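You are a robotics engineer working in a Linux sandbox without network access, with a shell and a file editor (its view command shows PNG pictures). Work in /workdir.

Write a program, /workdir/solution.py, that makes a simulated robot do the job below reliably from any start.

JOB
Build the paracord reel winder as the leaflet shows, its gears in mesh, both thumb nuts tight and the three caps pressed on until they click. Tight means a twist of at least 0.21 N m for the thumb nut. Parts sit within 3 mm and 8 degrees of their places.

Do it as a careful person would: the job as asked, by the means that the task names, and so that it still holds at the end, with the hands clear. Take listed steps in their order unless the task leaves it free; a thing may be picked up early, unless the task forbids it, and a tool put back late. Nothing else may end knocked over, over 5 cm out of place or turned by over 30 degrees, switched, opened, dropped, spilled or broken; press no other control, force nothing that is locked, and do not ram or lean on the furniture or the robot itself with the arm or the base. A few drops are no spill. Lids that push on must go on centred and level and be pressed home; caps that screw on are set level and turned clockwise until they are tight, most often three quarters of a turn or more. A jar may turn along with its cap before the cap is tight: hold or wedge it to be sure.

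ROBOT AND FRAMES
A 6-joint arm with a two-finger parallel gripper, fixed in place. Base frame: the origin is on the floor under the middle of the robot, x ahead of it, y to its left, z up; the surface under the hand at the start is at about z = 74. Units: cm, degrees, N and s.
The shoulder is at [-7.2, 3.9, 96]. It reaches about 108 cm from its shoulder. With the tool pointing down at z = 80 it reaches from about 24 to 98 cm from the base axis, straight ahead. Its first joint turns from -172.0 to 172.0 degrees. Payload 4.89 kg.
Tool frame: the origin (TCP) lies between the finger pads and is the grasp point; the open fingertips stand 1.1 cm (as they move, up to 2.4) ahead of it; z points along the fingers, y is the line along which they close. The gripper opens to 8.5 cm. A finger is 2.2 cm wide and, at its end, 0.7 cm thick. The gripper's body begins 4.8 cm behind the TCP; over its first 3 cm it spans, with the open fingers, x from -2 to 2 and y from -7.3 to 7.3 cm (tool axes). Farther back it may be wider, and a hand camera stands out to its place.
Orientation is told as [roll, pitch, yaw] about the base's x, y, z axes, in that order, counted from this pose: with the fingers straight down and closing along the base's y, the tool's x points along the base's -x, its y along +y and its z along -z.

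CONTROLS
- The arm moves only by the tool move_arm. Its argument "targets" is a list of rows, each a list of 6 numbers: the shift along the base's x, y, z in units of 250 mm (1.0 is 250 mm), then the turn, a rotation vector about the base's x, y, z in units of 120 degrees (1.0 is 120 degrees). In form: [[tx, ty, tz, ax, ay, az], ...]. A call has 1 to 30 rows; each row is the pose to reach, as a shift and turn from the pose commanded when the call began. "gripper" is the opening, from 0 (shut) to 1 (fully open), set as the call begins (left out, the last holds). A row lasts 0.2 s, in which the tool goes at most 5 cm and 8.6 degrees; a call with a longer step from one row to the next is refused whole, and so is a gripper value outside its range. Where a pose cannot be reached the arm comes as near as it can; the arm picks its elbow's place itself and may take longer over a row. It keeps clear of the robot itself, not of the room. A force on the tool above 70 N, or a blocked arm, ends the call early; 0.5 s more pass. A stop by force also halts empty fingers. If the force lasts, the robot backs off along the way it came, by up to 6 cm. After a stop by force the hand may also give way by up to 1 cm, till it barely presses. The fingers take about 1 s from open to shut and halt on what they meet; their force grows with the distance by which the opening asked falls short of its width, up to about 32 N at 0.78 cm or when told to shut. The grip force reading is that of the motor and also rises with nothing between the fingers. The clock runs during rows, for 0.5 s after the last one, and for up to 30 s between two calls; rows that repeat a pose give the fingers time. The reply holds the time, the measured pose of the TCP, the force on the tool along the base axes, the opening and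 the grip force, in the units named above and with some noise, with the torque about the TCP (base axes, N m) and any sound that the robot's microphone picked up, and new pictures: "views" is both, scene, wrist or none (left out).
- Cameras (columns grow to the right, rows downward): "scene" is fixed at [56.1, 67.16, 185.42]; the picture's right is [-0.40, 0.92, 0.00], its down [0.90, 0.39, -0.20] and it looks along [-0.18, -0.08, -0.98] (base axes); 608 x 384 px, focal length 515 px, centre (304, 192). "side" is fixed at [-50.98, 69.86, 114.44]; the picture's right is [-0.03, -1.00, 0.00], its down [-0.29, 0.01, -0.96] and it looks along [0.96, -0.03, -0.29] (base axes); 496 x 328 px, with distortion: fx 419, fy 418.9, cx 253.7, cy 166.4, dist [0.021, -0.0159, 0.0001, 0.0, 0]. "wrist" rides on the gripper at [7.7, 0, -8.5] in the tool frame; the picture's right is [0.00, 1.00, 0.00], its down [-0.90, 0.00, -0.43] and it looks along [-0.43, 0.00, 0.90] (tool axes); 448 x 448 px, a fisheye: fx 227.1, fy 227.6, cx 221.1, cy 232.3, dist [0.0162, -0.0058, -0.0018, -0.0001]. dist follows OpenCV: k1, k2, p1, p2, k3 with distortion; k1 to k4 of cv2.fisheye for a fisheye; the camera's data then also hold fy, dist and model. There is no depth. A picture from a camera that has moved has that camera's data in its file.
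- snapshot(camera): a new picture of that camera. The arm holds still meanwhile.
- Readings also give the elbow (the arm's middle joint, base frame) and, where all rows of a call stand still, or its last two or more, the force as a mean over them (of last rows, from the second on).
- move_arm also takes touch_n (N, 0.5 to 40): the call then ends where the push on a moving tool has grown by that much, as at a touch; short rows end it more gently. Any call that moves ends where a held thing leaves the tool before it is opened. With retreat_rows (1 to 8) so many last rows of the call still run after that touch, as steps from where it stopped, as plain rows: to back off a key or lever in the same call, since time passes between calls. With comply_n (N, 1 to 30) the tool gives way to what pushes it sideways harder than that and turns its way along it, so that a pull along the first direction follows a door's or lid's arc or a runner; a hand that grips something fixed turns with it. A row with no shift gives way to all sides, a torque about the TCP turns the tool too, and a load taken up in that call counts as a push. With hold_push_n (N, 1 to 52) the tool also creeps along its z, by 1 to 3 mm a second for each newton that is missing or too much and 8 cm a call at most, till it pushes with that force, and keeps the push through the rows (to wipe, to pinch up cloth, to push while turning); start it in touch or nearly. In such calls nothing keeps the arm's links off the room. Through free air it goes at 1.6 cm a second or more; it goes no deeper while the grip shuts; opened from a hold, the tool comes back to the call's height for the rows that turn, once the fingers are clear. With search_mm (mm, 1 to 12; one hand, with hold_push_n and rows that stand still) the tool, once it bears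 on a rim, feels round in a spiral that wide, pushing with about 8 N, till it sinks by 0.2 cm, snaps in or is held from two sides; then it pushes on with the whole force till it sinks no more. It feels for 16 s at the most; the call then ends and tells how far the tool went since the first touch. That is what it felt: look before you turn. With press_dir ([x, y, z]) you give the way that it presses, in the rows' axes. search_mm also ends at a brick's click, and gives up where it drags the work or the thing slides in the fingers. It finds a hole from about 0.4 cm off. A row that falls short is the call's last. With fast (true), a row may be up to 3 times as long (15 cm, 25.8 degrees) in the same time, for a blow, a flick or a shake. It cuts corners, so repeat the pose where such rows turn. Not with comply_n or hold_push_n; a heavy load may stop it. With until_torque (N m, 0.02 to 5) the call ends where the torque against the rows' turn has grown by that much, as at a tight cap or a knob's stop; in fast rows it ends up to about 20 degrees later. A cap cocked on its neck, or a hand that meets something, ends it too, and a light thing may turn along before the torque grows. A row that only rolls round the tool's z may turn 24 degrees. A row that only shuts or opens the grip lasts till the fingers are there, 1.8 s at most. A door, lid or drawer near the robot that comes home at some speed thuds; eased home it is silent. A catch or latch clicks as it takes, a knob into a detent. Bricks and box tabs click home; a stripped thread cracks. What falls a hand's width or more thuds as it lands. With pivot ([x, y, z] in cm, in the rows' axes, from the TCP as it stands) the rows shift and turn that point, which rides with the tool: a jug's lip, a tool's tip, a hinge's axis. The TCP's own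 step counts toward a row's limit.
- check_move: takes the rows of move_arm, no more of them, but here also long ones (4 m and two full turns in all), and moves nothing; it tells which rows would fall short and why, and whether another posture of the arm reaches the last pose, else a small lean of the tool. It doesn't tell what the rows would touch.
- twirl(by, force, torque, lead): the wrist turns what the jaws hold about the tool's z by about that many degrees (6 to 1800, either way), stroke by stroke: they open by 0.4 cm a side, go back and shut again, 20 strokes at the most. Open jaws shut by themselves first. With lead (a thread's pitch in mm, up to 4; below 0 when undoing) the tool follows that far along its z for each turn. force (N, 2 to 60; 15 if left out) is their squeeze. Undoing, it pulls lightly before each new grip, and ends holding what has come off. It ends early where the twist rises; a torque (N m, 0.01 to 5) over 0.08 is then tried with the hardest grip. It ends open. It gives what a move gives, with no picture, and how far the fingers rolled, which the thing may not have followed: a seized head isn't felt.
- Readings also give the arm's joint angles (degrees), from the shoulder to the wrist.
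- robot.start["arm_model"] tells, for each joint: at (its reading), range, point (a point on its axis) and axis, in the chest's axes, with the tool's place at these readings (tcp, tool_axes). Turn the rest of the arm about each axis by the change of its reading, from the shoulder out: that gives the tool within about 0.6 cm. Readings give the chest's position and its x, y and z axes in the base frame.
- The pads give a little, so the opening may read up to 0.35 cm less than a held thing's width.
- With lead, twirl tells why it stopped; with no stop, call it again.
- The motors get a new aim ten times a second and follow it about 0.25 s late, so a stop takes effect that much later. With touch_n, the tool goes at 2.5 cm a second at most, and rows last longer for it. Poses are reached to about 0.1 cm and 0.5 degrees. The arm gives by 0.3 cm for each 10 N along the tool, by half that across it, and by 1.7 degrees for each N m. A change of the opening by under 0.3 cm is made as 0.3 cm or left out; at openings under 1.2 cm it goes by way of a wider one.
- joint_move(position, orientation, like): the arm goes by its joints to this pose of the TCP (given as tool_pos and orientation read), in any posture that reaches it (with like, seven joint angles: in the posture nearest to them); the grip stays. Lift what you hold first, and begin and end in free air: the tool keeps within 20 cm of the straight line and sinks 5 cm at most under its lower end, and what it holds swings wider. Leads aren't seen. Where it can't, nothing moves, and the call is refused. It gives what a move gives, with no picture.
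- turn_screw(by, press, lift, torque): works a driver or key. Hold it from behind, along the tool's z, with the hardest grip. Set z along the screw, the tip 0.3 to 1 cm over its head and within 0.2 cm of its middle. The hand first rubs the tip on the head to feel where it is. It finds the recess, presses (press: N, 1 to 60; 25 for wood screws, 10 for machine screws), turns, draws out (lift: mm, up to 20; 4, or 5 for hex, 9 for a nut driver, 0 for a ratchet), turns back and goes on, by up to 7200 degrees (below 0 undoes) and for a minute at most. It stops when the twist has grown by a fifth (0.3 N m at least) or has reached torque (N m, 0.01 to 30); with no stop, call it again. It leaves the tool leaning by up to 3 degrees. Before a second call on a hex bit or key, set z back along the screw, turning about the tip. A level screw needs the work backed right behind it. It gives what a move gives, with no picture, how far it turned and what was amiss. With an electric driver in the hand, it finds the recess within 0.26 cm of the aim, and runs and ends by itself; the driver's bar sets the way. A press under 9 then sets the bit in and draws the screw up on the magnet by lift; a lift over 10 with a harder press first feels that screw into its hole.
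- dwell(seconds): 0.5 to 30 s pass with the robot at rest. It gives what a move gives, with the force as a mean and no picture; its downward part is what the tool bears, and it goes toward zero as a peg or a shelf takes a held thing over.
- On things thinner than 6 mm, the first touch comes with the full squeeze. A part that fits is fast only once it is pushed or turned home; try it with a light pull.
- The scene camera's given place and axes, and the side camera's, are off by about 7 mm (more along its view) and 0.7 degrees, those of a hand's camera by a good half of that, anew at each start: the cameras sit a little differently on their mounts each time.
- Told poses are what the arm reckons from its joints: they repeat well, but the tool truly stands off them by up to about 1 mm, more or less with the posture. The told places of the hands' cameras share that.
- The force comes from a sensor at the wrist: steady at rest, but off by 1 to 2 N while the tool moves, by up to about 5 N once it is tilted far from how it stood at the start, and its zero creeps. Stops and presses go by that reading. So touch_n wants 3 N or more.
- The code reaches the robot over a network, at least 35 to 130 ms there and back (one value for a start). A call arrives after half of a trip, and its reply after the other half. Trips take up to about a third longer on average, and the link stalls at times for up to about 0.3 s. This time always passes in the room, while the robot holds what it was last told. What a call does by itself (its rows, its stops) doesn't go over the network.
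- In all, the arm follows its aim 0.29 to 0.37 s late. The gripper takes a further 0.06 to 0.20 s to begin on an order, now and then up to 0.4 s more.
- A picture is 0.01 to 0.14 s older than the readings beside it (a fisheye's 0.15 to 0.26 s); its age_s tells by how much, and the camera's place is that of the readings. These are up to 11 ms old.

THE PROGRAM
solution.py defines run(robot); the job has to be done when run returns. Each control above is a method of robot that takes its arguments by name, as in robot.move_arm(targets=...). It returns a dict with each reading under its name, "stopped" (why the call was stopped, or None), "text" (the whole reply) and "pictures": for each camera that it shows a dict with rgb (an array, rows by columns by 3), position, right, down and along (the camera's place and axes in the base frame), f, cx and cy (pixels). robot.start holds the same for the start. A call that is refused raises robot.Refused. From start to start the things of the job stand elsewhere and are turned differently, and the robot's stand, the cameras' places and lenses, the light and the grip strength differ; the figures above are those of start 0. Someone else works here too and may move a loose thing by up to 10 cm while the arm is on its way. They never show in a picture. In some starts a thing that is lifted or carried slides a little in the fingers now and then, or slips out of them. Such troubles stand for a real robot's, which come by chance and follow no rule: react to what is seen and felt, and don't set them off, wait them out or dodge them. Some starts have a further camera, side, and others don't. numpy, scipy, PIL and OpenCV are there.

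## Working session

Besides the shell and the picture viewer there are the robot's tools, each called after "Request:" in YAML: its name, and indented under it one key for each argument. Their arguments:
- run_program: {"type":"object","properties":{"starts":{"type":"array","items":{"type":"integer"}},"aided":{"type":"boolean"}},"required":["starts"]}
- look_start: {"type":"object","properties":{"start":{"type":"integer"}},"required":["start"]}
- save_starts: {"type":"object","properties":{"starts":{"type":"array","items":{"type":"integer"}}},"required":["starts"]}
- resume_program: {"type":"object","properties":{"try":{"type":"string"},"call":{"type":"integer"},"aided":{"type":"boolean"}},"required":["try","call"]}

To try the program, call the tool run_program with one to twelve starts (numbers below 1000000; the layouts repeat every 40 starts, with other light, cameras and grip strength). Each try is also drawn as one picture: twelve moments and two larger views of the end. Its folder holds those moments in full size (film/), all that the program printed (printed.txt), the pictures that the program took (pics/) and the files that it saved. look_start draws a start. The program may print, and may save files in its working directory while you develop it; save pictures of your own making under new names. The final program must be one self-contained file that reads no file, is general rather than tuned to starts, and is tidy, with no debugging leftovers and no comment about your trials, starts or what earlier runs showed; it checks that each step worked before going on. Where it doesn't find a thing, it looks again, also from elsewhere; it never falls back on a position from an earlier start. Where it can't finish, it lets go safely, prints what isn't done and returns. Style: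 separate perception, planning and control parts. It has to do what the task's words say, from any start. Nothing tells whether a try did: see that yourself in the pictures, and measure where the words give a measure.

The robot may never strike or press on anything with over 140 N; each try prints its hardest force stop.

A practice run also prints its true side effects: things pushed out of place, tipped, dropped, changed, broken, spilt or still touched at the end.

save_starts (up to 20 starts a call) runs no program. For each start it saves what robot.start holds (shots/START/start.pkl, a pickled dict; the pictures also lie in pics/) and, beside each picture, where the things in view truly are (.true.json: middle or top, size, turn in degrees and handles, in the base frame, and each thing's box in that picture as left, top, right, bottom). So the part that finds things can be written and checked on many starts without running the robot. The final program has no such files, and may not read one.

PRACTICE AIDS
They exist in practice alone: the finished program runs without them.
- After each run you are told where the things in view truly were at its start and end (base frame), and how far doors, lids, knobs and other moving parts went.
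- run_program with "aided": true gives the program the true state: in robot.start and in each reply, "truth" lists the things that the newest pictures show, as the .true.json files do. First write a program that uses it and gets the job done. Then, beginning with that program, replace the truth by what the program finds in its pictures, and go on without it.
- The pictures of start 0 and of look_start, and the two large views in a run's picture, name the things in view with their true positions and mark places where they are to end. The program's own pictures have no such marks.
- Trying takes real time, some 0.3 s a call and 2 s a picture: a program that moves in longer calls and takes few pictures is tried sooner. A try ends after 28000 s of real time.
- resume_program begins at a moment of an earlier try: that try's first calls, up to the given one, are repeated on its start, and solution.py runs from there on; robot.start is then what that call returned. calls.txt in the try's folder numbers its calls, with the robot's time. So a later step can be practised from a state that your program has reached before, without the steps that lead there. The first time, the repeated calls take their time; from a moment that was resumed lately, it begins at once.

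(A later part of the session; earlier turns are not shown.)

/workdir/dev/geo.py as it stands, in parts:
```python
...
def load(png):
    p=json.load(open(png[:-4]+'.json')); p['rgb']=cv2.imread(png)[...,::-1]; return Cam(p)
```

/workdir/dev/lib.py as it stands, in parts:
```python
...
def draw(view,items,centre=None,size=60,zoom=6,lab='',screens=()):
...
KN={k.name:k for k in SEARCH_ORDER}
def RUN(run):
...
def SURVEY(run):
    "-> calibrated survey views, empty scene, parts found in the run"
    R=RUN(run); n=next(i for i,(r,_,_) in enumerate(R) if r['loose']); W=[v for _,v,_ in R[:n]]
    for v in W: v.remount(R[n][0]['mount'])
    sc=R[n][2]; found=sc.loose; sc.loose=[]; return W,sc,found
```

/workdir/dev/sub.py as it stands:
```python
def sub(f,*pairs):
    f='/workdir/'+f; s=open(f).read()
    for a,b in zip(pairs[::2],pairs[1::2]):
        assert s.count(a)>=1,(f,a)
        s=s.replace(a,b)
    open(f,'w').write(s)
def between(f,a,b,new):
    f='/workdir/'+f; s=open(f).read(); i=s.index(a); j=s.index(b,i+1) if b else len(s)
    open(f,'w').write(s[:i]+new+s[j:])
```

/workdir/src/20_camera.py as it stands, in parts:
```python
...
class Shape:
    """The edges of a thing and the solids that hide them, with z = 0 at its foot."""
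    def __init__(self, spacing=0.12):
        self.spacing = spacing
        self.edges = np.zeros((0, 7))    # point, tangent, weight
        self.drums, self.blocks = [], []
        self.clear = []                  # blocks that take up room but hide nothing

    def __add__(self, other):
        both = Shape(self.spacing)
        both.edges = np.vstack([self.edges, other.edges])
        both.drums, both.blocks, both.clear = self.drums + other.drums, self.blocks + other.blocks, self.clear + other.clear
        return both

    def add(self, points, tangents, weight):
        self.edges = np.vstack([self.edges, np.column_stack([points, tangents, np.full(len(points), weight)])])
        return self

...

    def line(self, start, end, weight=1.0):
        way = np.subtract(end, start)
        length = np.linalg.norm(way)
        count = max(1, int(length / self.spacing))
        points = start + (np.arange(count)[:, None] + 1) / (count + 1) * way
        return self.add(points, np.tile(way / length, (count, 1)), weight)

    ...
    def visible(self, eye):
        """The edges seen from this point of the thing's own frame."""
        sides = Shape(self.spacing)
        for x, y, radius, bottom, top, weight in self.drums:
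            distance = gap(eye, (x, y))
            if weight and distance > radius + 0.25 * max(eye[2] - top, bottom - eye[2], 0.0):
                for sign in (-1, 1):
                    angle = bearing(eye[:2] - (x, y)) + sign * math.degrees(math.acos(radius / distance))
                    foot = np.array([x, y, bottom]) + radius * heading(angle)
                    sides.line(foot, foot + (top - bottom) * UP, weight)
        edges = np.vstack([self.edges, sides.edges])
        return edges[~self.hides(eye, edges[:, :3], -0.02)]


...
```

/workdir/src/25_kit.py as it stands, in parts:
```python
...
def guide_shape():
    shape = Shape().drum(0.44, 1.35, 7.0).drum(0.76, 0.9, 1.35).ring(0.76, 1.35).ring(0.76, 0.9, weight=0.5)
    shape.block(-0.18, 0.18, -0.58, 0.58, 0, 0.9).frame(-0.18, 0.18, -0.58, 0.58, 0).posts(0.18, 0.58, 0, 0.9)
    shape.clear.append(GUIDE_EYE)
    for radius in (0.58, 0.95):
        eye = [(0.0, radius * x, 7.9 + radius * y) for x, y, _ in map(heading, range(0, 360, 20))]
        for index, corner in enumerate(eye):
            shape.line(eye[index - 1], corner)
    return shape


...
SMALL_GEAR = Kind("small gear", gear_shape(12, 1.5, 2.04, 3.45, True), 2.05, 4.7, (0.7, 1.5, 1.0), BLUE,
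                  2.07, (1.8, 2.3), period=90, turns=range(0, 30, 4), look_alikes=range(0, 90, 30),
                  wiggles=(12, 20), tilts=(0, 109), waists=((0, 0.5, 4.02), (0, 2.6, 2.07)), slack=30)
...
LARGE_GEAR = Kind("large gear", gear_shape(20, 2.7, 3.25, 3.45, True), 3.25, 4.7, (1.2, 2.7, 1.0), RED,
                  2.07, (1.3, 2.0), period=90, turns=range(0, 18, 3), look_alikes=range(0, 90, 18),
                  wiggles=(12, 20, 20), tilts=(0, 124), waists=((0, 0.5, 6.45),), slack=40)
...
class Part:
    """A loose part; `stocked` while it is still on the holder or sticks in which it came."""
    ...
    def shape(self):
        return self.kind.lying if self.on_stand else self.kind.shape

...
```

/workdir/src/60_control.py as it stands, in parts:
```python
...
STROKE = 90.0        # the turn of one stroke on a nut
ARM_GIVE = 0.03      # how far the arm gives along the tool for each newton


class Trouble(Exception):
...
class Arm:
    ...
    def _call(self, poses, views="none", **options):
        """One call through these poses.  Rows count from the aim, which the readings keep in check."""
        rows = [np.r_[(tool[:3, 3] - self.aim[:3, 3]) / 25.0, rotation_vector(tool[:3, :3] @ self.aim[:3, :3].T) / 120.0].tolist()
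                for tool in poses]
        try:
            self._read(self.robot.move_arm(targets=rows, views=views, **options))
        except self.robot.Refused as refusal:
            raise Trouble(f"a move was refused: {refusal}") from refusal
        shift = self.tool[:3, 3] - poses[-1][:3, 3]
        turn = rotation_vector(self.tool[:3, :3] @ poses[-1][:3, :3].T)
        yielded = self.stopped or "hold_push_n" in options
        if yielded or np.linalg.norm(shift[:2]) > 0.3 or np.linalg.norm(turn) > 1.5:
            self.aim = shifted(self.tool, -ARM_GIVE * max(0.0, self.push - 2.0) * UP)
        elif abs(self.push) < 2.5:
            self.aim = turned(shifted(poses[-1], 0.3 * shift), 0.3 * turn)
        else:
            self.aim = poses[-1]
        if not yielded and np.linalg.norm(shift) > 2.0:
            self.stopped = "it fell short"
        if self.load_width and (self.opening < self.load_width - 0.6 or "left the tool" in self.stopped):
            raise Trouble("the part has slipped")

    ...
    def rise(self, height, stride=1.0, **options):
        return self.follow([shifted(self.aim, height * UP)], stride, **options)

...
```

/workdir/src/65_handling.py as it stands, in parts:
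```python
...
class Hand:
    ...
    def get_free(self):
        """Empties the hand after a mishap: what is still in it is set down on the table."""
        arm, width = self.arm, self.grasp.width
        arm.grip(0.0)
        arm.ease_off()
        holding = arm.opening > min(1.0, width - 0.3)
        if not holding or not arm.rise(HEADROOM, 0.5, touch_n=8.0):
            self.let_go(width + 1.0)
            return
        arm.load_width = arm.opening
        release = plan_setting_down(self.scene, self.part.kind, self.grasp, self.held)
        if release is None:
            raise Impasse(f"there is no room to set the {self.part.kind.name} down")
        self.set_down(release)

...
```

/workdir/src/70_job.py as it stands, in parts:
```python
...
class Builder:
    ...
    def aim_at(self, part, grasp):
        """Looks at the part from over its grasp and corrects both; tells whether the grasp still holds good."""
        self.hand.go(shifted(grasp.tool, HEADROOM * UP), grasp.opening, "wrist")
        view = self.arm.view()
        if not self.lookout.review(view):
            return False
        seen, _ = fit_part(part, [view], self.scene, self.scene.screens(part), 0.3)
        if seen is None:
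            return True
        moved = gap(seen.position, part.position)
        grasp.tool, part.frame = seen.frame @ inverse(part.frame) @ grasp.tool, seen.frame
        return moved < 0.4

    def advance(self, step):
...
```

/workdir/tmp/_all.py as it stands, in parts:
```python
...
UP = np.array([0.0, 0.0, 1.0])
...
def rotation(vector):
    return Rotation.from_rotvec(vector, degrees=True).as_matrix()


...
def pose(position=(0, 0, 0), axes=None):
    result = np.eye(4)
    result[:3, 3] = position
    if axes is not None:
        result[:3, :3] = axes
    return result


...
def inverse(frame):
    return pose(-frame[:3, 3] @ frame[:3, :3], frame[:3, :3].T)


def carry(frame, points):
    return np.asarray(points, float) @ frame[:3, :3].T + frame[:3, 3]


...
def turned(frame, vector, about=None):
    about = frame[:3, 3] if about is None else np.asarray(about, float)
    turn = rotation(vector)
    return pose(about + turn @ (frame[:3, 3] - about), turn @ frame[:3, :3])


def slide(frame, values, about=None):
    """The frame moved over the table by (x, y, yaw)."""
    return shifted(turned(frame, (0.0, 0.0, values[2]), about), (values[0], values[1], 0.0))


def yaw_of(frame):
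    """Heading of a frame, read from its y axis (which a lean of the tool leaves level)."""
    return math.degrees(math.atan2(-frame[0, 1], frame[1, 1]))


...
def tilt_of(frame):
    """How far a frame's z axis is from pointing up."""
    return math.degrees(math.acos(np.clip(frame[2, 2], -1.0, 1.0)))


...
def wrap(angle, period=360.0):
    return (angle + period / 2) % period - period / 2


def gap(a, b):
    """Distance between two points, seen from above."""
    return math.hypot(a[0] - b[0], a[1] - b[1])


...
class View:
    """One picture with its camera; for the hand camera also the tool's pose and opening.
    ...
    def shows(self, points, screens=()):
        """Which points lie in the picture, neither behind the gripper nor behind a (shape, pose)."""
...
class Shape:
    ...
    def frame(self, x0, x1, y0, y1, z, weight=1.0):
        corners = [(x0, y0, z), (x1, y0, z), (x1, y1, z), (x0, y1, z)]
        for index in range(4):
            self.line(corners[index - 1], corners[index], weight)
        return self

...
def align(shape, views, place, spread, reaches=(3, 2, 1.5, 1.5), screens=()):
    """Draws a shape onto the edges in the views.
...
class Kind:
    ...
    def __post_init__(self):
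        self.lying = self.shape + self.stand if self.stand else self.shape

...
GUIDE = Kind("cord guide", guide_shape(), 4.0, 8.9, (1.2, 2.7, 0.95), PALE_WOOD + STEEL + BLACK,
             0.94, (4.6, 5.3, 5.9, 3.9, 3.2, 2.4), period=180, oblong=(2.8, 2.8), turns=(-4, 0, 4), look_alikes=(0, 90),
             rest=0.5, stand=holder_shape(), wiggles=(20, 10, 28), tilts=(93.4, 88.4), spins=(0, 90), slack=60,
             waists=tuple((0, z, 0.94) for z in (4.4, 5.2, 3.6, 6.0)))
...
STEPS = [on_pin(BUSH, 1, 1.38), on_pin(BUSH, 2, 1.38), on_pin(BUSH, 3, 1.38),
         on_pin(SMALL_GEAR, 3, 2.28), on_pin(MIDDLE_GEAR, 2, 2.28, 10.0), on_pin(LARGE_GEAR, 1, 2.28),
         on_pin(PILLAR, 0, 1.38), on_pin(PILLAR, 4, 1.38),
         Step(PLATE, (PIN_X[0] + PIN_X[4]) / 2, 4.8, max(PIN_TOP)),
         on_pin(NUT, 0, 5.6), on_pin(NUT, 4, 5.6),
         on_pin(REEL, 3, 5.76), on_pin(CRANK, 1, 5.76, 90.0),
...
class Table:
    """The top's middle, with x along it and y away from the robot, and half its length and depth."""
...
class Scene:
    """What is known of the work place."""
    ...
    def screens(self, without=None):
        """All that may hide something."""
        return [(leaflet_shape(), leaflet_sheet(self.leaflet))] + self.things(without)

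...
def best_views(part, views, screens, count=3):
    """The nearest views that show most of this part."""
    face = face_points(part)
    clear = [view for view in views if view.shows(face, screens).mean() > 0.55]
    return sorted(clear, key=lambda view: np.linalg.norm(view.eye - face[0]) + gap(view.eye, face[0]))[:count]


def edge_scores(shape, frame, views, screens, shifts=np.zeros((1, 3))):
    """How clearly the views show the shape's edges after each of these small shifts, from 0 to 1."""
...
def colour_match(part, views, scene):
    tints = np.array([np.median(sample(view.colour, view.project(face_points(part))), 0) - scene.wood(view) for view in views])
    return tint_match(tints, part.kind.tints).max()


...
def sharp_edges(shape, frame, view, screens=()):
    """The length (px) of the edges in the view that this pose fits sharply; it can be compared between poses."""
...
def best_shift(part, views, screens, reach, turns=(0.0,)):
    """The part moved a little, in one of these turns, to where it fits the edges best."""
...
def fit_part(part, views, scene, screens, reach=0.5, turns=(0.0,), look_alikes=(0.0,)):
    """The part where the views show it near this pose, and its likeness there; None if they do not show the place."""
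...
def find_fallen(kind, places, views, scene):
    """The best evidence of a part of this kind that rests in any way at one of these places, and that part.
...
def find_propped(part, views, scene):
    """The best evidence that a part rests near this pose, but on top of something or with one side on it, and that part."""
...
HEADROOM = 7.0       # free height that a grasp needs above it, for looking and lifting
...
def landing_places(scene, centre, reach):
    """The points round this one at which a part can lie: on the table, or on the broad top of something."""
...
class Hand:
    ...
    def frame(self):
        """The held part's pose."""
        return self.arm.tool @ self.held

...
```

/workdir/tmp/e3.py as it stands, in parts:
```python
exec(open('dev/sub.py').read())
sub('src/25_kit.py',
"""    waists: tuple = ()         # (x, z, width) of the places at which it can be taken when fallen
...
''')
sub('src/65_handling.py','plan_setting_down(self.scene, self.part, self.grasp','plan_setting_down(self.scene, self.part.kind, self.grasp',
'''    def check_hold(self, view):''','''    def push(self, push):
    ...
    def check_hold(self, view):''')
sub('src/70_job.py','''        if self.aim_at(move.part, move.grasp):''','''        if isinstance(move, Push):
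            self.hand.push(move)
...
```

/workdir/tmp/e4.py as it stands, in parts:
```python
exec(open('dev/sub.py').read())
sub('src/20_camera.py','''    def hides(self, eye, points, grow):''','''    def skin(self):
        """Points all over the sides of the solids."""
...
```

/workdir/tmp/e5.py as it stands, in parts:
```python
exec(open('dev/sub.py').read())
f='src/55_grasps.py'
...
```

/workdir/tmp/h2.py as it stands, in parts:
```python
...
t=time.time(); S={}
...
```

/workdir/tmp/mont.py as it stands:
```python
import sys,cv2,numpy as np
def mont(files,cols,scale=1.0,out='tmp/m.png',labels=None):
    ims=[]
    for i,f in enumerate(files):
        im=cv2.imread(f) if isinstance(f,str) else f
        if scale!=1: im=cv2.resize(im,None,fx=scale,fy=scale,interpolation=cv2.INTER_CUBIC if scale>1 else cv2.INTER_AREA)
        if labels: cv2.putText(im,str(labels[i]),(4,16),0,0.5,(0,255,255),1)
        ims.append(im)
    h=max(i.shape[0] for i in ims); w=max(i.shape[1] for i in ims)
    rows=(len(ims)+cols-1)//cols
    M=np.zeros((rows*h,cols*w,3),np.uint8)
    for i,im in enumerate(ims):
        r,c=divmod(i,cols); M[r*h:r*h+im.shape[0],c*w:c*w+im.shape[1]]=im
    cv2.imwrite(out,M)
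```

```bash
cd /workdir && ls runs | tr '\n' ' ' | fold -w 200 | tail -12; du -sh runs; grep -n "cord guide" runs/040_start129/log.txt | head -20; cat > tmp/g1.py <<'EOF'
exec(open('dev/lib.py').read())
run=sys.argv[1]
R=RUN(run)
W,sc,found=SURVEY(run)
g=[p for p in found if p.kind is GUIDE][0]
print(g.frame[:3,3],yaw_of(g.frame))
ims=[]
eye=carry(g.frame,(0,0,7.9))
for i,v in enumerate(W):
    if v.shows(eye[None],sc.screens())[0] and np.linalg.norm(v.eye-eye)<45:
        ims.append(draw(v,[],eye,size=25,zoom=6,lab='%d d%.0f'%(i,np.linalg.norm(v.eye-eye))))
for i,(r,v,s) in enumerate(R):
    if r['caller'] in('aim_at','take') and gap(v.tool[:3,3],eye)<6 and v.shows(eye[None])[0]:
        ims.append(draw(v,[],eye,size=50,zoom=3,lab='%d %s d%.0f'%(i,r['caller'],np.linalg.norm(v.eye-eye))))
while len(ims)%4: ims.append(np.zeros_like(ims[0]))
cv2.imwrite('tmp/o.png',np.vstack([np.hstack(ims[i:i+4]) for i in range(0,len(ims),4)]))
EOF
OMP_NUM_THREADS=1 python3 tmp/g1.py 040_start129
```

```text
003_start6 004_start0 005_start0 006_start0 007_start0 008_start0 009_start0 010_start0 011_start0 012_start0 013_start0 014_start0 015_start12 015_start19 015_start2 015_start24 015_start3 015_start3
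0 016_start2 017_start2 018_start2 019_start2 020_start2 021_start1 021_start2 021_start3 021_start4 022_start10 022_start11 022_start4 022_start5 022_start6 022_start7 022_start8 022_start9 023_start
41 023_start43 023_start48 023_start50 024_start10 024_start13 024_start14 024_start16 024_start4 024_start6 024_start8 024_start9 025_start17 025_start18 025_start20 025_start21 025_start22 025_start
23 025_start25 025_start26 025_start40 025_start45 025_start55 025_start56 026_start27 026_start28 026_start29 026_start31 026_start32 026_start33 026_start34 026_start35 026_start36 026_start37 026_s
tart38 026_start39 027_start1 027_start11 027_start12 027_start2 027_start20 027_start3 027_start6 027_start7 028_start12 029_start12 030_start12 031_start12 031_start14 031_start3 032_start14 033_sta
rt1 033_start11 033_start2 033_start43 033_start52 033_start59 033_start6 033_start64 033_start7 033_start70 034_start104 034_start110 034_start81 034_start82 034_start83 034_start86 034_start87 034_s
tart91 034_start92 034_start94 034_start96 034_start99 035_start120 035_start121 035_start122 035_start123 035_start136 035_start176 035_start216 035_start96 036_start136 037_start136 038_start176 039
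_start104 039_start11 039_start3 039_start43 039_start44 039_start46 039_start52 039_start64 039_start70 039_start83 039_start91 039_start92 040_start124 040_start125 040_start126 040_start127 040_sta
rt128 040_start129 040_start130 040_start131 040_start132 040_start133 040_start134 040_start135 11G	runs
208:   plan_move  -> (cord guide[95.53 50.89 74.5 ]/44.4,G[c6.6 lean40 yaw44 o2.9],R[c1.7 [73.97 49.4  74.47]/139.6],True)  
315:  ! lower the cord guide does not go into its place #494
319:   find_fallen  -> (8.08,cord guide[71.3  47.71 74.9 ]/-128.0/t93)  
320:   find_fallen  -> (21.55,cord guide[66.41 41.08 74.9 ]/54.0/t93)  
321:   find_propped  -> (24.95,cord guide[66.96 41.74 74.39]/57.2/t76)  
322:   recognise  -> (24.95,cord guide[66.96 41.74 74.39]/57.2/t76) t1246 #520 F0.0 w8.50  (31s)
323:   find_fallen  -> (11.82,cord guide[68.28 42.49 76.25]/61.4/t93)  (22s)
324:   find_fallen  -> (19.26,cord guide[66.34 41.11 74.9 ]/53.4/t93)  
325:   find_propped  -> (22.16,cord guide[66.88 41.75 74.22]/56.5/t76)  
326:   recognise  -> (22.16,cord guide[66.88 41.75 74.22]/56.5/t76) t1298 #530 F0.0 w8.50  (41s)
327:   find_fallen  -> (9.61,cord guide[64.78 39.07 74.8 ]/142.8/t88)  (29s)
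328:   find_fallen  -> (18.50,cord guide[66.33 40.93 74.8 ]/142.1/t88)  
329:   find_propped  -> (20.28,cord guide[67.08 41.81 74.2 ]/143.1/t69)  
330:   recognise  -> (20.28,cord guide[67.08 41.81 74.2 ]/143.1/t69) t1362 #541 F0.0 w8.50  (54s)
331:   find_fallen  -> (15.40,cord guide[52.32 50.86 76.  ]/-132.9/t88)  (128s)
332:   find_fallen  -> (9.45,cord guide[50.4  51.52 76.1 ]/138.6/t93)  
333:   find_propped  -> (13.34,cord guide[50.71 51.31 76.45]/138.3/t90)  
334:   recognise  -> (13.34,cord guide[50.71 51.31 76.45]/138.3/t90) t1461 #566 F0.0 w8.50  (154s)
335:   find_fallen  -> (11.92,cord guide[43.11 58.76 76.1 ]/-41.2/t93)  (167s)
336:   find_fallen  -> (14.31,cord guide[43.96 57.89 76.1 ]/-42.0/t93)  
[95.527 50.89  74.497] 44.37938502527552
```

View /workdir/tmp/o.png

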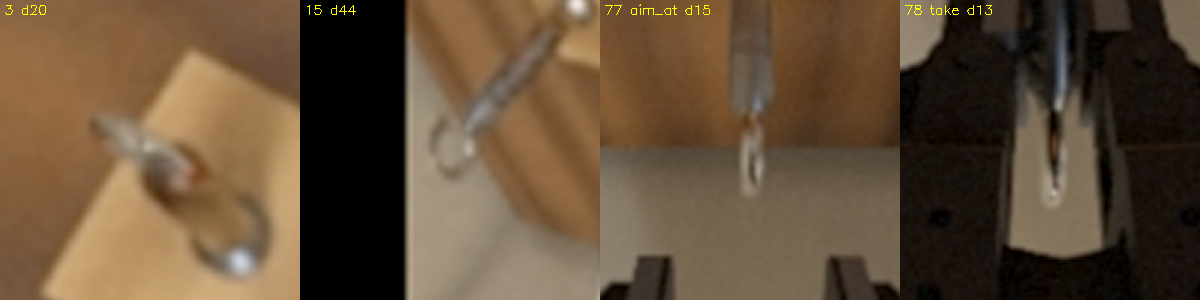

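```bash
cd /workdir && ls shots/9 shots/9/pics 2>/dev/null | head -20; cat > tmp/g2.py <<'EOF'
exec(open('dev/lib.py').read())
out=[]
for d in sorted(glob.glob('runs/0[2-4]*')):
    run=os.path.basename(d)
    if int(run[:3])<24 or not os.path.exists(d+'/rec.pkl'): continue
    try:
        rec=pickle.load(open(d+'/rec.pkl','rb'))
        n=next(i for i,r in enumerate(rec) if r['loose'])
    except Exception as e: print(run,'skip'); continue
    st=int(run.split('start')[1])%40
    T=[t for f in glob.glob(f'shots/{st}/**/*.true.json',recursive=True)+glob.glob(f'shots/{st}/*.true.json') for t in (lambda j: j if isinstance(j,list) else j.get('things',[]))(json.load(open(f))) if t['name']=='cord guide']
    g=[f for nme,f in rec[n]['loose'] if nme=='cord guide']
    if not g or n<8: print(run,'no guide'); continue
    eye=carry(g[0],(0,0,7.9)); keep=[]
    for i,r in enumerate(rec):
        cam=np.array(r['pic']['position'])
        if i<n and np.linalg.norm(cam-eye)<50: r=dict(r,mount=rec[n]['mount'],caller='survey'); keep.append(r)
        elif r['caller']=='aim_at' and gap(r['tool'][:3,3],eye)<3 or r['part']=='cord guide': keep.append(r)
    out.append(dict(run=run,truth=T[:1],first=dict(rec[n],pic=None),recs=keep))
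pickle.dump(out,open('tmp/guides.pkl','wb')); print(len(out),sum(bool(o['truth']) for o in out))
EOF
OMP_NUM_THREADS=1 python3 tmp/g2.py | tail; ls -la tmp/guides.pkl
```

```text
shots/9:
pics
start.pkl

shots/9/pics:
000_scene.json
000_scene.png
000_scene.true.json
000_side.json
000_side.png
000_side.true.json
000_wrist.json
000_wrist.png
000_wrist.true.json
036_start136 no guide
037_start136 no guide
038_start176 no guide
94 94
-rw-r--r-- 1 agent agent 758728647 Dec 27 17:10 tmp/guides.pkl
```

```bash
cd /workdir && cat > tmp/g3.py <<'EOF'
exec(open('dev/lib.py').read())
G=pickle.load(open('tmp/guides.pkl','rb'))
ims=[]
for o in G:
    f=[f for n,f in o['first']['loose'] if n=='cord guide'][0]
    t=o['truth'][0]
    A=[r for r in o['recs'] if r['caller']=='aim_at']
    print(o['run'],'%.0f'%wrap(yaw_of(f)-t['yaw'],180),len(A),end=' | ')
    if A and len(ims)<24 and int(o['run'][:3])>=34:
        r=A[0]; v=View(r['pic'],r['tool'],r['opening'],r['mount'])
        f=[f for n,f in r['loose'] if n=='cord guide'][0]
        ims.append(draw(v,[(GUIDE.shape,f)] if len(ims)%2 else [],carry(f,(0,0,7.9)),size=33,zoom=3,lab=o['run']))
cv2.imwrite('tmp/o.png',np.vstack([np.hstack(ims[i:i+6]) for i in range(0,len(ims),6)]))
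EOF
OMP_NUM_THREADS=1 python3 tmp/g3.py
```

```text
024_start10 -0 1 | 024_start13 1 1 | 024_start14 1 1 | 024_start16 -0 1 | 024_start4 -0 1 | 024_start6 0 1 | 024_start8 0 1 | 024_start9 1 1 | 025_start17 -0 1 | 025_start18 0 1 | 025_start20 0 1 | 025_start21 -0 1 | 025_start22 -0 1 | 025_start23 -0 1 | 025_start25 -0 1 | 025_start26 0 1 | 025_start40 0 1 | 025_start45 0 1 | 025_start55 -0 1 | 025_start56 -0 1 | 026_start27 -0 1 | 026_start28 0 1 | 026_start29 0 1 | 026_start31 -1 1 | 026_start32 0 1 | 026_start33 0 1 | 026_start34 0 1 | 026_start35 0 1 | 026_start36 0 1 | 026_start37 0 1 | 026_start38 0 1 | 026_start39 -0 1 | 027_start1 0 0 | 027_start11 1 0 | 027_start12 -0 0 | 027_start2 -0 0 | 027_start20 0 0 | 027_start3 1 0 | 027_start6 0 0 | 027_start7 -0 0 | 033_start1 0 1 | 033_start11 0 0 | 033_start2 -0 0 | 033_start43 0 0 | 033_start52 -0 0 | 033_start59 0 1 | 033_start6 0 0 | 033_start64 -0 0 | 033_start7 -0 0 | 033_start70 -0 0 | 034_start104 -0 1 | 034_start110 -0 1 | 034_start81 -0 1 | 034_start82 -0 1 | 034_start83 0 1 | 034_start86 0 1 | 034_start87 -0 1 | 034_start91 1 1 | 034_start92 -1 1 | 034_start94 0 1 | 034_start96 -0 1 | 034_start99 0 1 | 035_start120 0 1 | 035_start121 -0 1 | 035_start122 -0 1 | 035_start123 0 1 | 035_start136 -0 1 | 035_start176 -0 1 | 035_start216 -0 1 | 035_start96 -0 1 | 039_start104 -0 0 | 039_start11 0 0 | 039_start3 0 0 | 039_start43 0 0 | 039_start44 -0 0 | 039_start46 0 0 | 039_start52 -0 0 | 039_start64 -0 0 | 039_start70 90 0 | 039_start83 0 0 | 039_start91 0 0 | 039_start92 -0 0 | 040_start124 -0 1 | 040_start125 0 1 | 040_start126 0 1 | 040_start127 0 1 | 040_start128 0 1 | 040_start129 -90 1 | 040_start130 -0 1 | 040_start131 1 0 | 040_start132 -0 1 | 040_start133 1 1 | 040_start134 1 1 | 040_start135 -1 1 | 
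```

View /workdir/tmp/o.png

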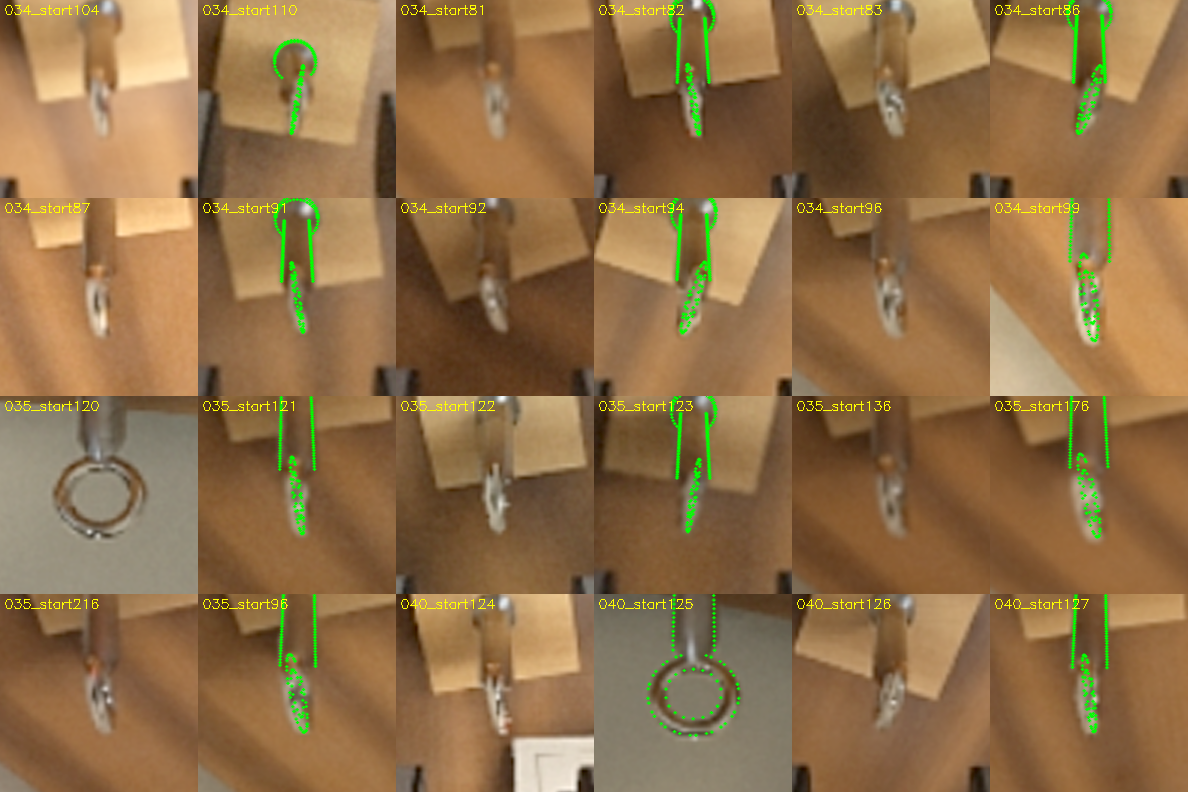

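```bash
cd /workdir && python3 - <<'EOF'
exec(open('dev/sub.py').read())
sub('src/20_camera.py',
'''        self.drums, self.blocks = [], []
''','''        self.wires = np.zeros((0, 7))    # point, tangent, radius
        self.drums, self.blocks = [], []
''',
'''        both.edges = np.vstack([self.edges, other.edges])
''','''        both.edges, both.wires = np.vstack([self.edges, other.edges]), np.vstack([self.wires, other.wires])
''',
'''    def line(self, start, end, weight=1.0):''','''    def loop(self, radius, thickness, frame):
        """A ring of round wire in the x-y plane of a frame."""
        ring = Shape(self.spacing).ring(radius, 0.0).edges
        self.wires = np.column_stack([carry(frame, ring[:, :3]), ring[:, 3:6] @ frame[:3, :3].T, ring[:, 6] * thickness / 2])
        return self

    def line(self, start, end, weight=1.0):''',
'''        edges = np.vstack([self.edges, sides.edges])
''','''        across = np.cross(self.wires[:, 3:6], self.wires[:, :3] - eye)
        across *= self.wires[:, 6:] / (np.linalg.norm(across, axis=1, keepdims=True) + 1e-9)
        for sign in (-1, 1):
            sides.add(self.wires[:, :3] + sign * across, self.wires[:, 3:6], 1.0)
        edges = np.vstack([self.edges, sides.edges])
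''')
sub('src/25_kit.py',
'''    for radius in (0.58, 0.95):
        eye = [(0.0, radius * x, 7.9 + radius * y) for x, y, _ in map(heading, range(0, 360, 20))]
        for index, corner in enumerate(eye):
            shape.line(eye[index - 1], corner)
    return shape
''','''    return shape.loop(0.79, 0.32, pose(7.9 * UP, rotation((0, 90, 0))))
''')
EOF
cat > tmp/g4.py <<'EOF'
exec(open('dev/lib.py').read())
G=pickle.load(open('tmp/guides.pkl','rb'))
def mk(r): return View(r['pic'],r['tool'],r['opening'],r['mount'])
C=[]
for o in G:
    f=[f for n,f in o['first']['loose'] if n=='cord guide'][0]; t=o['truth'][0]
    if abs(wrap(yaw_of(f)-t['yaw'],180))>45: f=turned(f,(0,0,90))
    S=[mk(r) for r in o['recs'] if r['caller']=='survey']
    S=best_views(Part(GUIDE,f,True),S,[])
    A=[r for r in o['recs'] if r['caller']=='aim_at'][:1]
    if A:
        fa=[f for n,f in A[0]['loose'] if n=='cord guide'][0]
        if abs(wrap(yaw_of(fa)-t['yaw'],180))>45: fa=turned(fa,(0,0,90))
        if tilt_of(fa)>5: A=[]
    C.append((o['run'],f,S,fa if A else None,[mk(r) for r in A]))
pickle.dump(C,open('tmp/g4.pkl','wb'))
EOF
OMP_NUM_THREADS=1 python3 tmp/g4.py
cat > tmp/g5.py <<'EOF'
exec(open('dev/lib.py').read())
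C=pickle.load(open('tmp/g4.pkl','rb'))
def eye(R,t,z): return Shape().loop(R,t,pose(z*UP,rotation((0,90,0))))
for R,t,z in [(0.79,0.32,7.9),(0.79,0.26,7.9),(0.79,0.38,7.9),(0.79,0.44,7.9),(0.74,0.32,7.9),(0.84,0.32,7.9),(0.79,0.32,7.8),(0.79,0.32,8.0),(0.79,0.32,8.1)]:
    sh=eye(R,t,z)
    a=[sum(sharp_edges(sh,fa,v) for v in A) for _,f,S,fa,A in C if A]
    s=[sum(sharp_edges(sh,f,v) for v in S) for _,f,S,fa,A in C]
    print(R,t,z,'%.2f %.2f'%(np.mean(a),np.mean(s)))
EOF
OMP_NUM_THREADS=1 python3 tmp/g5.py
```

```text
bash: 11323 Killed                     OMP_NUM_THREADS=1 python3 tmp/g4.py
Traceback (most recent call last):
  File "/workdir/tmp/g5.py", line 2, in <module>
    C=pickle.load(open('tmp/g4.pkl','rb'))
EOFError: Ran out of input
```

```bash
cd /workdir && free -g | head -2; cat > tmp/g4.py <<'EOF'
exec(open('dev/lib.py').read())
G=pickle.load(open('tmp/guides.pkl','rb'))
def mk(r): return View(r['pic'],r['tool'],r['opening'],r['mount'])
def slim(r): return {k:r[k] for k in('pic','tool','opening','mount')}
C=[]
for o in G:
    f=[f for n,f in o['first']['loose'] if n=='cord guide'][0]; t=o['truth'][0]
    if abs(wrap(yaw_of(f)-t['yaw'],180))>45: f=turned(f,(0,0,90))
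    rs=[r for r in o['recs'] if r['caller']=='survey']; S=[mk(r) for r in rs]
    B=[slim(rs[S.index(v)]) for v in best_views(Part(GUIDE,f,True),S,[])]
    A=[r for r in o['recs'] if r['caller']=='aim_at'][:1]
    if A:
        fa=[f for n,f in A[0]['loose'] if n=='cord guide'][0]
        if abs(wrap(yaw_of(fa)-t['yaw'],180))>45: fa=turned(fa,(0,0,90))
        if tilt_of(fa)>5: A=[]
    C.append((o['run'],f,B,fa if A else None,[slim(r) for r in A]))
pickle.dump(C,open('tmp/g4.pkl','wb'))
EOF
OMP_NUM_THREADS=1 python3 tmp/g4.py
cat > tmp/g5.py <<'EOF'
exec(open('dev/lib.py').read())
C=pickle.load(open('tmp/g4.pkl','rb'))
def mk(r): return View(r['pic'],r['tool'],r['opening'],r['mount'])
def eye(R,t,z): return Shape().loop(R,t,pose(z*UP,rotation((0,90,0))))
P=[(0.79,0.32,7.9),(0.79,0.26,7.9),(0.79,0.38,7.9),(0.79,0.44,7.9),(0.74,0.32,7.9),(0.84,0.32,7.9),(0.79,0.32,7.8),(0.79,0.32,8.0),(0.79,0.32,8.1)]
a,s=[],[]
for _,f,S,fa,A in C:
    S=[mk(r) for r in S]; A=[mk(r) for r in A]
    if A: a.append([sum(sharp_edges(eye(*p),fa,v) for v in A) for p in P])
    s.append([sum(sharp_edges(eye(*p),f,v) for v in S) for p in P])
for p,x,y in zip(P,np.mean(a,0),np.mean(s,0)): print(p,'%.2f %.2f'%(x,y))
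EOF
OMP_NUM_THREADS=1 python3 tmp/g5.py
```

```text
               total        used        free      shared  buff/cache   available
Mem:               3           0           2           0           1           3
(0.79, 0.32, 7.9) 9.13 15.55
(0.79, 0.26, 7.9) 8.05 14.15
(0.79, 0.38, 7.9) 9.56 15.68
(0.79, 0.44, 7.9) 8.82 14.38
(0.74, 0.32, 7.9) 8.43 14.64
(0.84, 0.32, 7.9) 9.40 16.02
(0.79, 0.32, 7.8) 8.20 13.84
(0.79, 0.32, 8.0) 9.41 17.01
(0.79, 0.32, 8.1) 8.84 15.78
```

```bash
cd /workdir && cat > tmp/g5.py <<'EOF'
exec(open('dev/lib.py').read())
C=pickle.load(open('tmp/g4.pkl','rb'))
def mk(r): return View(r['pic'],r['tool'],r['opening'],r['mount'])
def eye(R,t,z): return Shape().loop(R,t,pose(z*UP,rotation((0,90,0))))
P=[(0.8,0.36,8.0),(0.84,0.36,8.0),(0.76,0.36,8.0),(0.84,0.36,7.95),(0.8,0.36,7.95)]
a,s=[],[]; M={}
GUIDE.shape.loop(0.8,0.36,pose(8.0*UP,rotation((0,90,0)))); GUIDE.__post_init__()
E=eye(*P[0])
for run,f,S,fa,A in C:
    S=[mk(r) for r in S]; A=[mk(r) for r in A]
    if A: a.append([sum(sharp_edges(eye(*p),fa,v) for v in A) for p in P])
    s.append([sum(sharp_edges(eye(*p),f,v) for v in S) for p in P])
    for nm,fr,W in (('survey',f,S),('aim',fa,A)):
        if not W: continue
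        g=turned(fr,(0,0,90))
        for k,fn in (('full edge',lambda x:edge_scores(GUIDE.lying,x,W,())[0]),('eye edge',lambda x:edge_scores(E,x,W,())[0]),('full sharp',lambda x:sum(sharp_edges(GUIDE.lying,x,v) for v in W)),('eye sharp',lambda x:sum(sharp_edges(E,x,v) for v in W))):
            M.setdefault((nm,k),[]).append((fn(fr)-fn(g),run))
for p,x,y in zip(P,np.mean(a,0),np.mean(s,0)): print(p,'%.2f %.2f'%(x,y))
for k,v in M.items(): print(k,'mean %.3f'%np.mean([x for x,_ in v]),[('%.3f'%x,r) for x,r in sorted(v)[:5]])
EOF
OMP_NUM_THREADS=1 python3 tmp/g5.py
```

```text
(0.8, 0.36, 8.0) 9.83 16.87
(0.84, 0.36, 8.0) 9.69 15.99
(0.76, 0.36, 8.0) 9.71 17.01
(0.84, 0.36, 7.95) 9.53 15.99
(0.8, 0.36, 7.95) 9.74 16.76
('survey', 'full edge') mean 0.042 [('-0.004', '040_start129'), ('0.016', '026_start27'), ('0.016', '026_start29'), ('0.016', '024_start9'), ('0.018', '039_start70')]
('survey', 'eye edge') mean 0.277 [('-0.023', '040_start129'), ('0.105', '026_start29'), ('0.132', '026_start27'), ('0.134', '039_start70'), ('0.156', '039_start92')]
('survey', 'full sharp') mean 10.646 [('2.467', '040_start132'), ('2.601', '025_start23'), ('3.209', '039_start70'), ('3.577', '033_start52'), ('3.731', '034_start96')]
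('survey', 'eye sharp') mean 10.749 [('2.092', '025_start23'), ('2.209', '040_start132'), ('2.984', '033_start52'), ('3.858', '039_start70'), ('4.182', '034_start81')]
('aim', 'full edge') mean 0.071 [('0.028', '040_start134'), ('0.038', '026_start27'), ('0.041', '026_start32'), ('0.044', '035_start176'), ('0.046', '040_start130')]
('aim', 'eye edge') mean 0.320 [('0.136', '040_start134'), ('0.163', '025_start40'), ('0.178', '026_start27'), ('0.195', '026_start32'), ('0.200', '035_start176')]
('aim', 'full sharp') mean 7.746 [('-0.533', '025_start40'), ('0.841', '040_start130'), ('0.853', '025_start45'), ('1.401', '024_start13'), ('1.417', '040_start124')]
('aim', 'eye sharp') mean 7.318 [('-0.542', '025_start40'), ('-0.135', '024_start13'), ('0.262', '040_start124'), ('1.026', '040_start130'), ('1.309', '025_start45')]
```

```bash
cd /workdir && rm tmp/guides.pkl && python3 - <<'EOF'
exec(open('dev/sub.py').read())
sub('src/25_kit.py','shape.loop(0.79, 0.32, pose(7.9 * UP, rotation((0, 90, 0))))','shape.loop(0.8, 0.36, pose(8.0 * UP, rotation((0, 90, 0))))')
EOF
cat > tmp/g6.py <<'EOF'
exec(open('dev/lib.py').read())
def mk(r): return View(r['pic'],r['tool'],r['opening'],r['mount'])
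def slim(r): return {k:r[k] for k in('pic','tool','opening','mount')}
out=[]
for d in sorted(glob.glob('runs/0[2-4]*')):
    run=os.path.basename(d)
    if int(run[:3]) not in(24,25,26,34,35,40) or not os.path.exists(d+'/rec.pkl'): continue
    rec=pickle.load(open(d+'/rec.pkl','rb'))
    n=next(i for i,r in enumerate(rec) if r['loose'])
    st=int(run.split('start')[1])%40
    T=[t for f in glob.glob(f'shots/{st}/pics/*.true.json') for t in (lambda j: j if isinstance(j,list) else j.get('things',[]))(json.load(open(f)))]
    for k in (SMALL_GEAR,LARGE_GEAR):
        t=[t for t in T if t['name']==k.name]
        if not t: continue
        t=t[0]
        for r in rec:
            f=[f for nme,f in r['loose'] if nme==k.name]
            if f and r['caller']=='aim_at' and gap(r['tool'][:3,3],f[0][:3,3])<2.5 and gap(t['centre'],f[0][:3,3])<0.5 and tilt_of(f[0])<3:
                out.append((run,k.name,f[0],t['yaw'],slim(r))); break
pickle.dump(out,open('tmp/gears.pkl','wb')); print(len(out))
EOF
OMP_NUM_THREADS=1 python3 tmp/g6.py
cat > tmp/g7.py <<'EOF'
exec(open('dev/lib.py').read())
def mk(r): return View(r['pic'],r['tool'],r['opening'],r['mount'])
M={}
for run,name,f,yaw,r in pickle.load(open('tmp/gears.pkl','rb')):
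    k=KN[name]; v=mk(r); p=best_shift(Part(k,f,True),[v],(),0.3)
    values,_=align(p.shape,[v],lambda values,_:slide(p.frame,values,p.middle),(0.3,0.3,3)); f=slide(p.frame,values,p.middle)
    sc=np.array([edge_scores(k.shape,turned(f,(0,0,a)),[v],())[0] for a in k.look_alikes])
    err=np.array([wrap(yaw_of(f)+a-yaw,90) for a in k.look_alikes]); i=np.abs(err).argmin()
    if i: print('survey wrong',run,name,err[0].round(),sc)
    M.setdefault(name,[]).append((sc[i]/np.delete(sc,i).max(),run))
for k,v in M.items(): print(k,len(v),'mean %.3f'%np.mean([x for x,_ in v]),[('%.3f'%x,r) for x,r in sorted(v)[:6]])
EOF
OMP_NUM_THREADS=1 python3 tmp/g7.py
```

```text
126
survey wrong 040_start127 large gear -18.0 [0.556 0.59  0.55  0.525 0.523]
small gear 63 mean 1.160 [('1.044', '034_start96'), ('1.099', '040_start134'), ('1.120', '034_start81'), ('1.124', '024_start13'), ('1.125', '040_start133'), ('1.132', '026_start27')]
large gear 63 mean 1.061 [('1.026', '035_start216'), ('1.027', '040_start132'), ('1.030', '040_start134'), ('1.037', '026_start34'), ('1.037', '034_start87'), ('1.039', '026_start37')]
```

```bash
cd /workdir && python3 - <<'EOF'
exec(open('dev/sub.py').read())
sub('src/70_job.py',
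'''        seen, _ = fit_part(part, [view], self.scene, self.scene.screens(part), 0.3)
        if seen is None:
            return True
        moved = gap(seen.position, part.position)
        grasp.tool, part.frame = seen.frame @ inverse(part.frame) @ grasp.tool, seen.frame
        return moved < 0.4
''','''        look_alikes = (0,) if part.fallen else part.kind.look_alikes
        seen, _ = fit_part(part, [view], self.scene, self.scene.screens(part), 0.3, look_alikes=look_alikes)
        if seen is None:
            return True
        moved, change = gap(seen.position, part.position), seen.frame @ inverse(part.frame)
        grasp.tool, part.frame = change @ grasp.tool, seen.frame
        return moved < 0.4 and abs(yaw_of(change)) < 10
''')
EOF
sed -n '208,222p;305,320p' runs/040_start129/log.txt | cut -c1-200; sed -n '490,502p' runs/040_start129/calls.txt | cut -c1-330
```

```text
   plan_move  -> (cord guide[95.53 50.89 74.5 ]/44.4,G[c6.6 lean40 yaw44 o2.9],R[c1.7 [73.97 49.4  74.47]/139.6],True)  
   aim_at  -> True t995 #389 F0.0 w2.96  
   fit_held  -> None  
   take  -> None t1003 #393 F-0.7 w1.01  foot[28.84 15.07  2.46] 
   fit_held  -> [2.88 0.01 5.07]/-0.1/t140  
   refit_base  -> [63.77 58.03 74.05]/-40.2  
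   hover  -> [74.02 49.35 74.47]/139.8 t1014 #396 F0.0 w1.01  foot[13.46  0.04  2.81] 
   sink (1.39,5.00,0.08) -> False t1018 #398 F1.3 w1.01 S foot[13.45  0.05  1.34] 
   wiggle ([74.07 49.38 75.39],12) -> None t1020 #399 F4.9 w1.01  foot[13.5  -0.08  1.34] 
   wiggle  -> None t1020 #399 F4.9 w1.01  foot[13.5  -0.08  1.34] 
   sink (1.07,5.00,0.08) -> False t1021 #400 F1.3 w1.01 S foot[13.51 -0.11  1.34] 
   peck  -> None t1024 #402 F-0.6 w1.01  foot[13.44  0.13  1.65] 
   sink (1.38,5.00,0.08) -> False t1026 #403 F1.5 w1.01 S foot[13.44  0.13  1.36] 
   wiggle ([74.12 49.45 75.4 ],12) -> None t1028 #404 F4.3 w1.01  foot[13.48  0.09  1.35] 
   wiggle  -> None t1028 #404 F4.3 w1.01  foot[13.48  0.09  1.35] 
   sink (1.40,5.00,0.08) -> False t1166 #488 F1.5 w1.01 S foot[13.4   0.03  1.36] 
   wiggle ([74.03 49.39 75.4 ],12) -> None t1168 #489 F4.4 w1.01  foot[13.47 -0.06  1.36] 
   wiggle  -> None t1168 #489 F4.4 w1.01  foot[13.47 -0.06  1.36] 
   sink (1.09,5.00,0.08) -> False t1169 #490 F1.4 w1.01 S foot[13.47 -0.09  1.36] 
   wiggle ([74.   49.26 75.4 ],10) -> None t1170 #491 F6.6 w1.01  foot[13.46 -0.1   1.36] 
   wiggle  -> None t1170 #491 F6.6 w1.01  foot[13.46 -0.1   1.36] 
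   sink (1.09,5.00,0.08) -> False t1172 #492 F0.7 w1.01 S foot[13.47 -0.12  1.36] 
   wiggle ([73.98 49.23 75.4 ],12) -> None t1173 #493 F6.5 w1.01  foot[13.49 -0.12  1.36] 
   wiggle  -> None t1173 #493 F6.5 w1.01  foot[13.49 -0.12  1.36] 
   sink (1.09,5.00,0.08) -> False t1175 #494 F1.0 w1.01 S foot[13.49 -0.13  1.36] 
  ! lower the cord guide does not go into its place #494
   get_free  -> None t1181 #498 F-0.4 w1.95 S 
  ! search the arm was stopped: it fell short #500
   find_on_pin  -> (0.00,None)  
   find_fallen  -> (8.08,cord guide[71.3  47.71 74.9 ]/-128.0/t93)  
   find_fallen  -> (21.55,cord guide[66.41 41.08 74.9 ]/54.0/t93)  
490 1169.2 s move_arm
491 1170.4 s move_arm
492 1172.1 s move_arm
493 1173.3 s move_arm
494 1174.9 s move_arm
495 1176.0 s move_arm
496 1178.5 s move_arm
497 1179.9 s move_arm
498 1181.0 s move_arm
499 1182.2 s move_arm
500 1185.6 s move_arm
501 1186.8 s move_arm
502 1188.3 s move_arm
```

```bash
cd /workdir && python3 - <<'EOF'
exec(open('dev/sub.py').read())
sub('src/60_control.py',
'''ARM_GIVE = 0.03      # how far the arm gives along the tool for each newton
''','''ARM_GIVE = 0.03      # how far the arm gives along the tool for each newton
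FELL_SHORT = "it fell short"
''','self.stopped = "it fell short"','self.stopped = FELL_SHORT')
sub('src/65_handling.py',
'''        if not holding or not arm.rise(HEADROOM, 0.5, touch_n=8.0):
''','''        if not holding or not arm.rise(HEADROOM, 0.5, touch_n=8.0) and arm.stopped != FELL_SHORT:
''')
EOF
cat > tmp/g8.py <<'EOF'
exec(open('dev/lib.py').read())
rec=pickle.load(open('runs/040_start129/rec.pkl','rb'))
pickle.dump([r for r in rec if r['n']>498],open('tmp/g8.pkl','wb'))
for i,r in enumerate(r for r in rec if r['n']>498): print(i,r['n'],np.round(r['tool'][:3,3]),end=' | ')
EOF
OMP_NUM_THREADS=1 python3 tmp/g8.py | cut -c1-1500
cat >> dev/lib.py <<'EOF'
def MK(r): return View(r['pic'],r['tool'],r['opening'],r['mount'])
def SC(r):
    sc=Scene(Table(*r['table'])); sc.leaflet=r['leaflet']; sc.base=r['base']; sc.loose=[Part(KN[n],f) for n,f in r['loose']]; sc.built={STEPS[i]:f for i,f in r['built']}
    for p in sc.loose: p.stocked=not p.fallen and abs(p.frame[2,3]-74-p.kind.rest)<0.25
    for d,b,f in r.get('rests',()): s=Shape(); s.drums=d; s.blocks=b; sc.stands.append((s,f))
    return sc
def show(p): return '%s%s/%.0f/t%.0f'%(p.kind.name,p.frame[:3,3].round(2),yaw_of(p.frame),tilt_of(p.frame)) if p else 'None'
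EOF
```

```text
0 502 [69. 52. 87.] | 1 504 [75. 49. 87.] | 2 507 [74. 48. 88.] | 3 509 [75. 50. 88.] | 4 511 [79. 46. 90.] | 5 513 [74. 41. 88.] | 6 515 [68. 45. 88.] | 7 517 [69. 46. 88.] | 8 520 [67. 43. 88.] | 9 522 [73. 36. 90.] | 10 524 [66. 42. 88.] | 11 526 [71. 47. 90.] | 12 528 [72. 46. 90.] | 13 530 [70. 48. 90.] | 14 532 [63. 58. 90.] | 15 534 [66. 49. 88.] | 16 536 [68. 42. 89.] | 17 539 [66. 42. 89.] | 18 541 [69. 42. 89.] | 19 543 [80. 33. 91.] | 20 545 [87. 48. 90.] | 21 547 [65. 54. 91.] | 22 549 [54. 43. 91.] | 23 551 [39. 59. 91.] | 24 553 [49. 70. 91.] | 25 555 [41. 88. 90.] | 26 557 [25. 71. 91.] | 27 559 [43. 52. 88.] | 28 561 [50. 54. 90.] | 29 564 [50. 53. 90.] | 30 566 [49. 55. 90.] | 31 568 [46. 62. 88.] | 32 570 [46. 55. 90.] | 33 572 [45. 55. 90.] | 34 575 [48. 55. 89.] | 35 577 [77. 28. 92.] | 36 579 [92. 45. 92.] | 37 581 [71. 52. 92.] | 38 583 [60. 42. 92.] | 39 585 [44. 57. 92.] | 40 587 [55. 68. 92.] | 41 589 [49. 93. 96.] | 42 591 [30. 74. 92.] | 43 593 [54. 55. 88.] | 44 595 [51. 49. 90.] | 45 597 [50. 50. 89.] | 46 600 [52. 49. 89.] | 47 602 [60. 42. 88.] | 48 604 [56. 48. 89.] | 49 606 [58. 49. 90.] | 50 608 [55. 48. 89.] | 51 610 [68. 49. 88.] | 52 612 [73. 49. 88.] | 53 615 [75. 48. 88.] | 54 617 [75. 51. 88.] | 55 619 [72. 55. 90.] | 56 621 [67. 50. 88.] | 57 623 [69. 44. 89.] | 58 626 [68. 44. 89.] | 59 628 [71. 44. 89.] | 60 630 [80. 39. 91.] | 61 632 [75. 49. 88.] | 62 634 [68. 51. 90.] | 63 636 [68. 52. 90.] | 64 639 [68. 49. 90.] | 65 641 [60. 48.
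```

```bash
cd /workdir && cat > tmp/g9.py <<'EOF'
exec(open('dev/lib.py').read())
rec=pickle.load(open('tmp/g8.pkl','rb'))
sc=SC(rec[8]); close=[MK(r) for r in rec[5:9]]
ims=[]
for idx,centre in (((5,9),(69,44,74)),((10,14),(69,44,74)),((15,19),(68,43,74)),((27,31),(50,52,74)),((31,35),(46,56,74))):
    close=[MK(r) for r in rec[slice(*idx)]]
    s,p=find_fallen(GUIDE,landing_places(sc,np.array(centre,float),2.0),close,sc)
    s2,p2=find_propped(p,close,sc)
    print('%.1f'%s,show(p),'%.1f'%s2,show(p2),'colour %.2f'%colour_match(p2,close,sc))
    if idx[0]==5:
        ims=[draw(v,[],p2.middle,size=60,zoom=2.5) for v in close]+[draw(v,[(GUIDE.shape,p2.frame)],p2.middle,size=60,zoom=2.5) for v in close]
cv2.imwrite('tmp/o.png',np.vstack([np.hstack(ims[i:i+4]) for i in range(0,len(ims),4)]))
EOF
OMP_NUM_THREADS=1 python3 tmp/g9.py
```

```text
22.9 cord guide[66.45 41.09 74.8 ]/144/t88 18.0 cord guide[66.52 41.15 74.22]/122/t76 colour 0.90
19.4 cord guide[66.34 41.11 74.9 ]/53/t93 23.1 cord guide[66.86 41.72 74.13]/58/t75 colour 0.91
20.4 cord guide[66.35 41.5  74.8 ]/138/t88 17.8 cord guide[66.94 41.97 74.62]/55/t81 colour 0.96
7.0 cord guide[45.17 56.42 76.  ]/45/t88 12.2 cord guide[44.47 56.92 76.47]/-43/t90 colour 0.90
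13.8 cord guide[50.78 51.82 76.1 ]/138/t93 13.3 cord guide[50.62 51.58 77.71]/138/t91 colour 0.84
```

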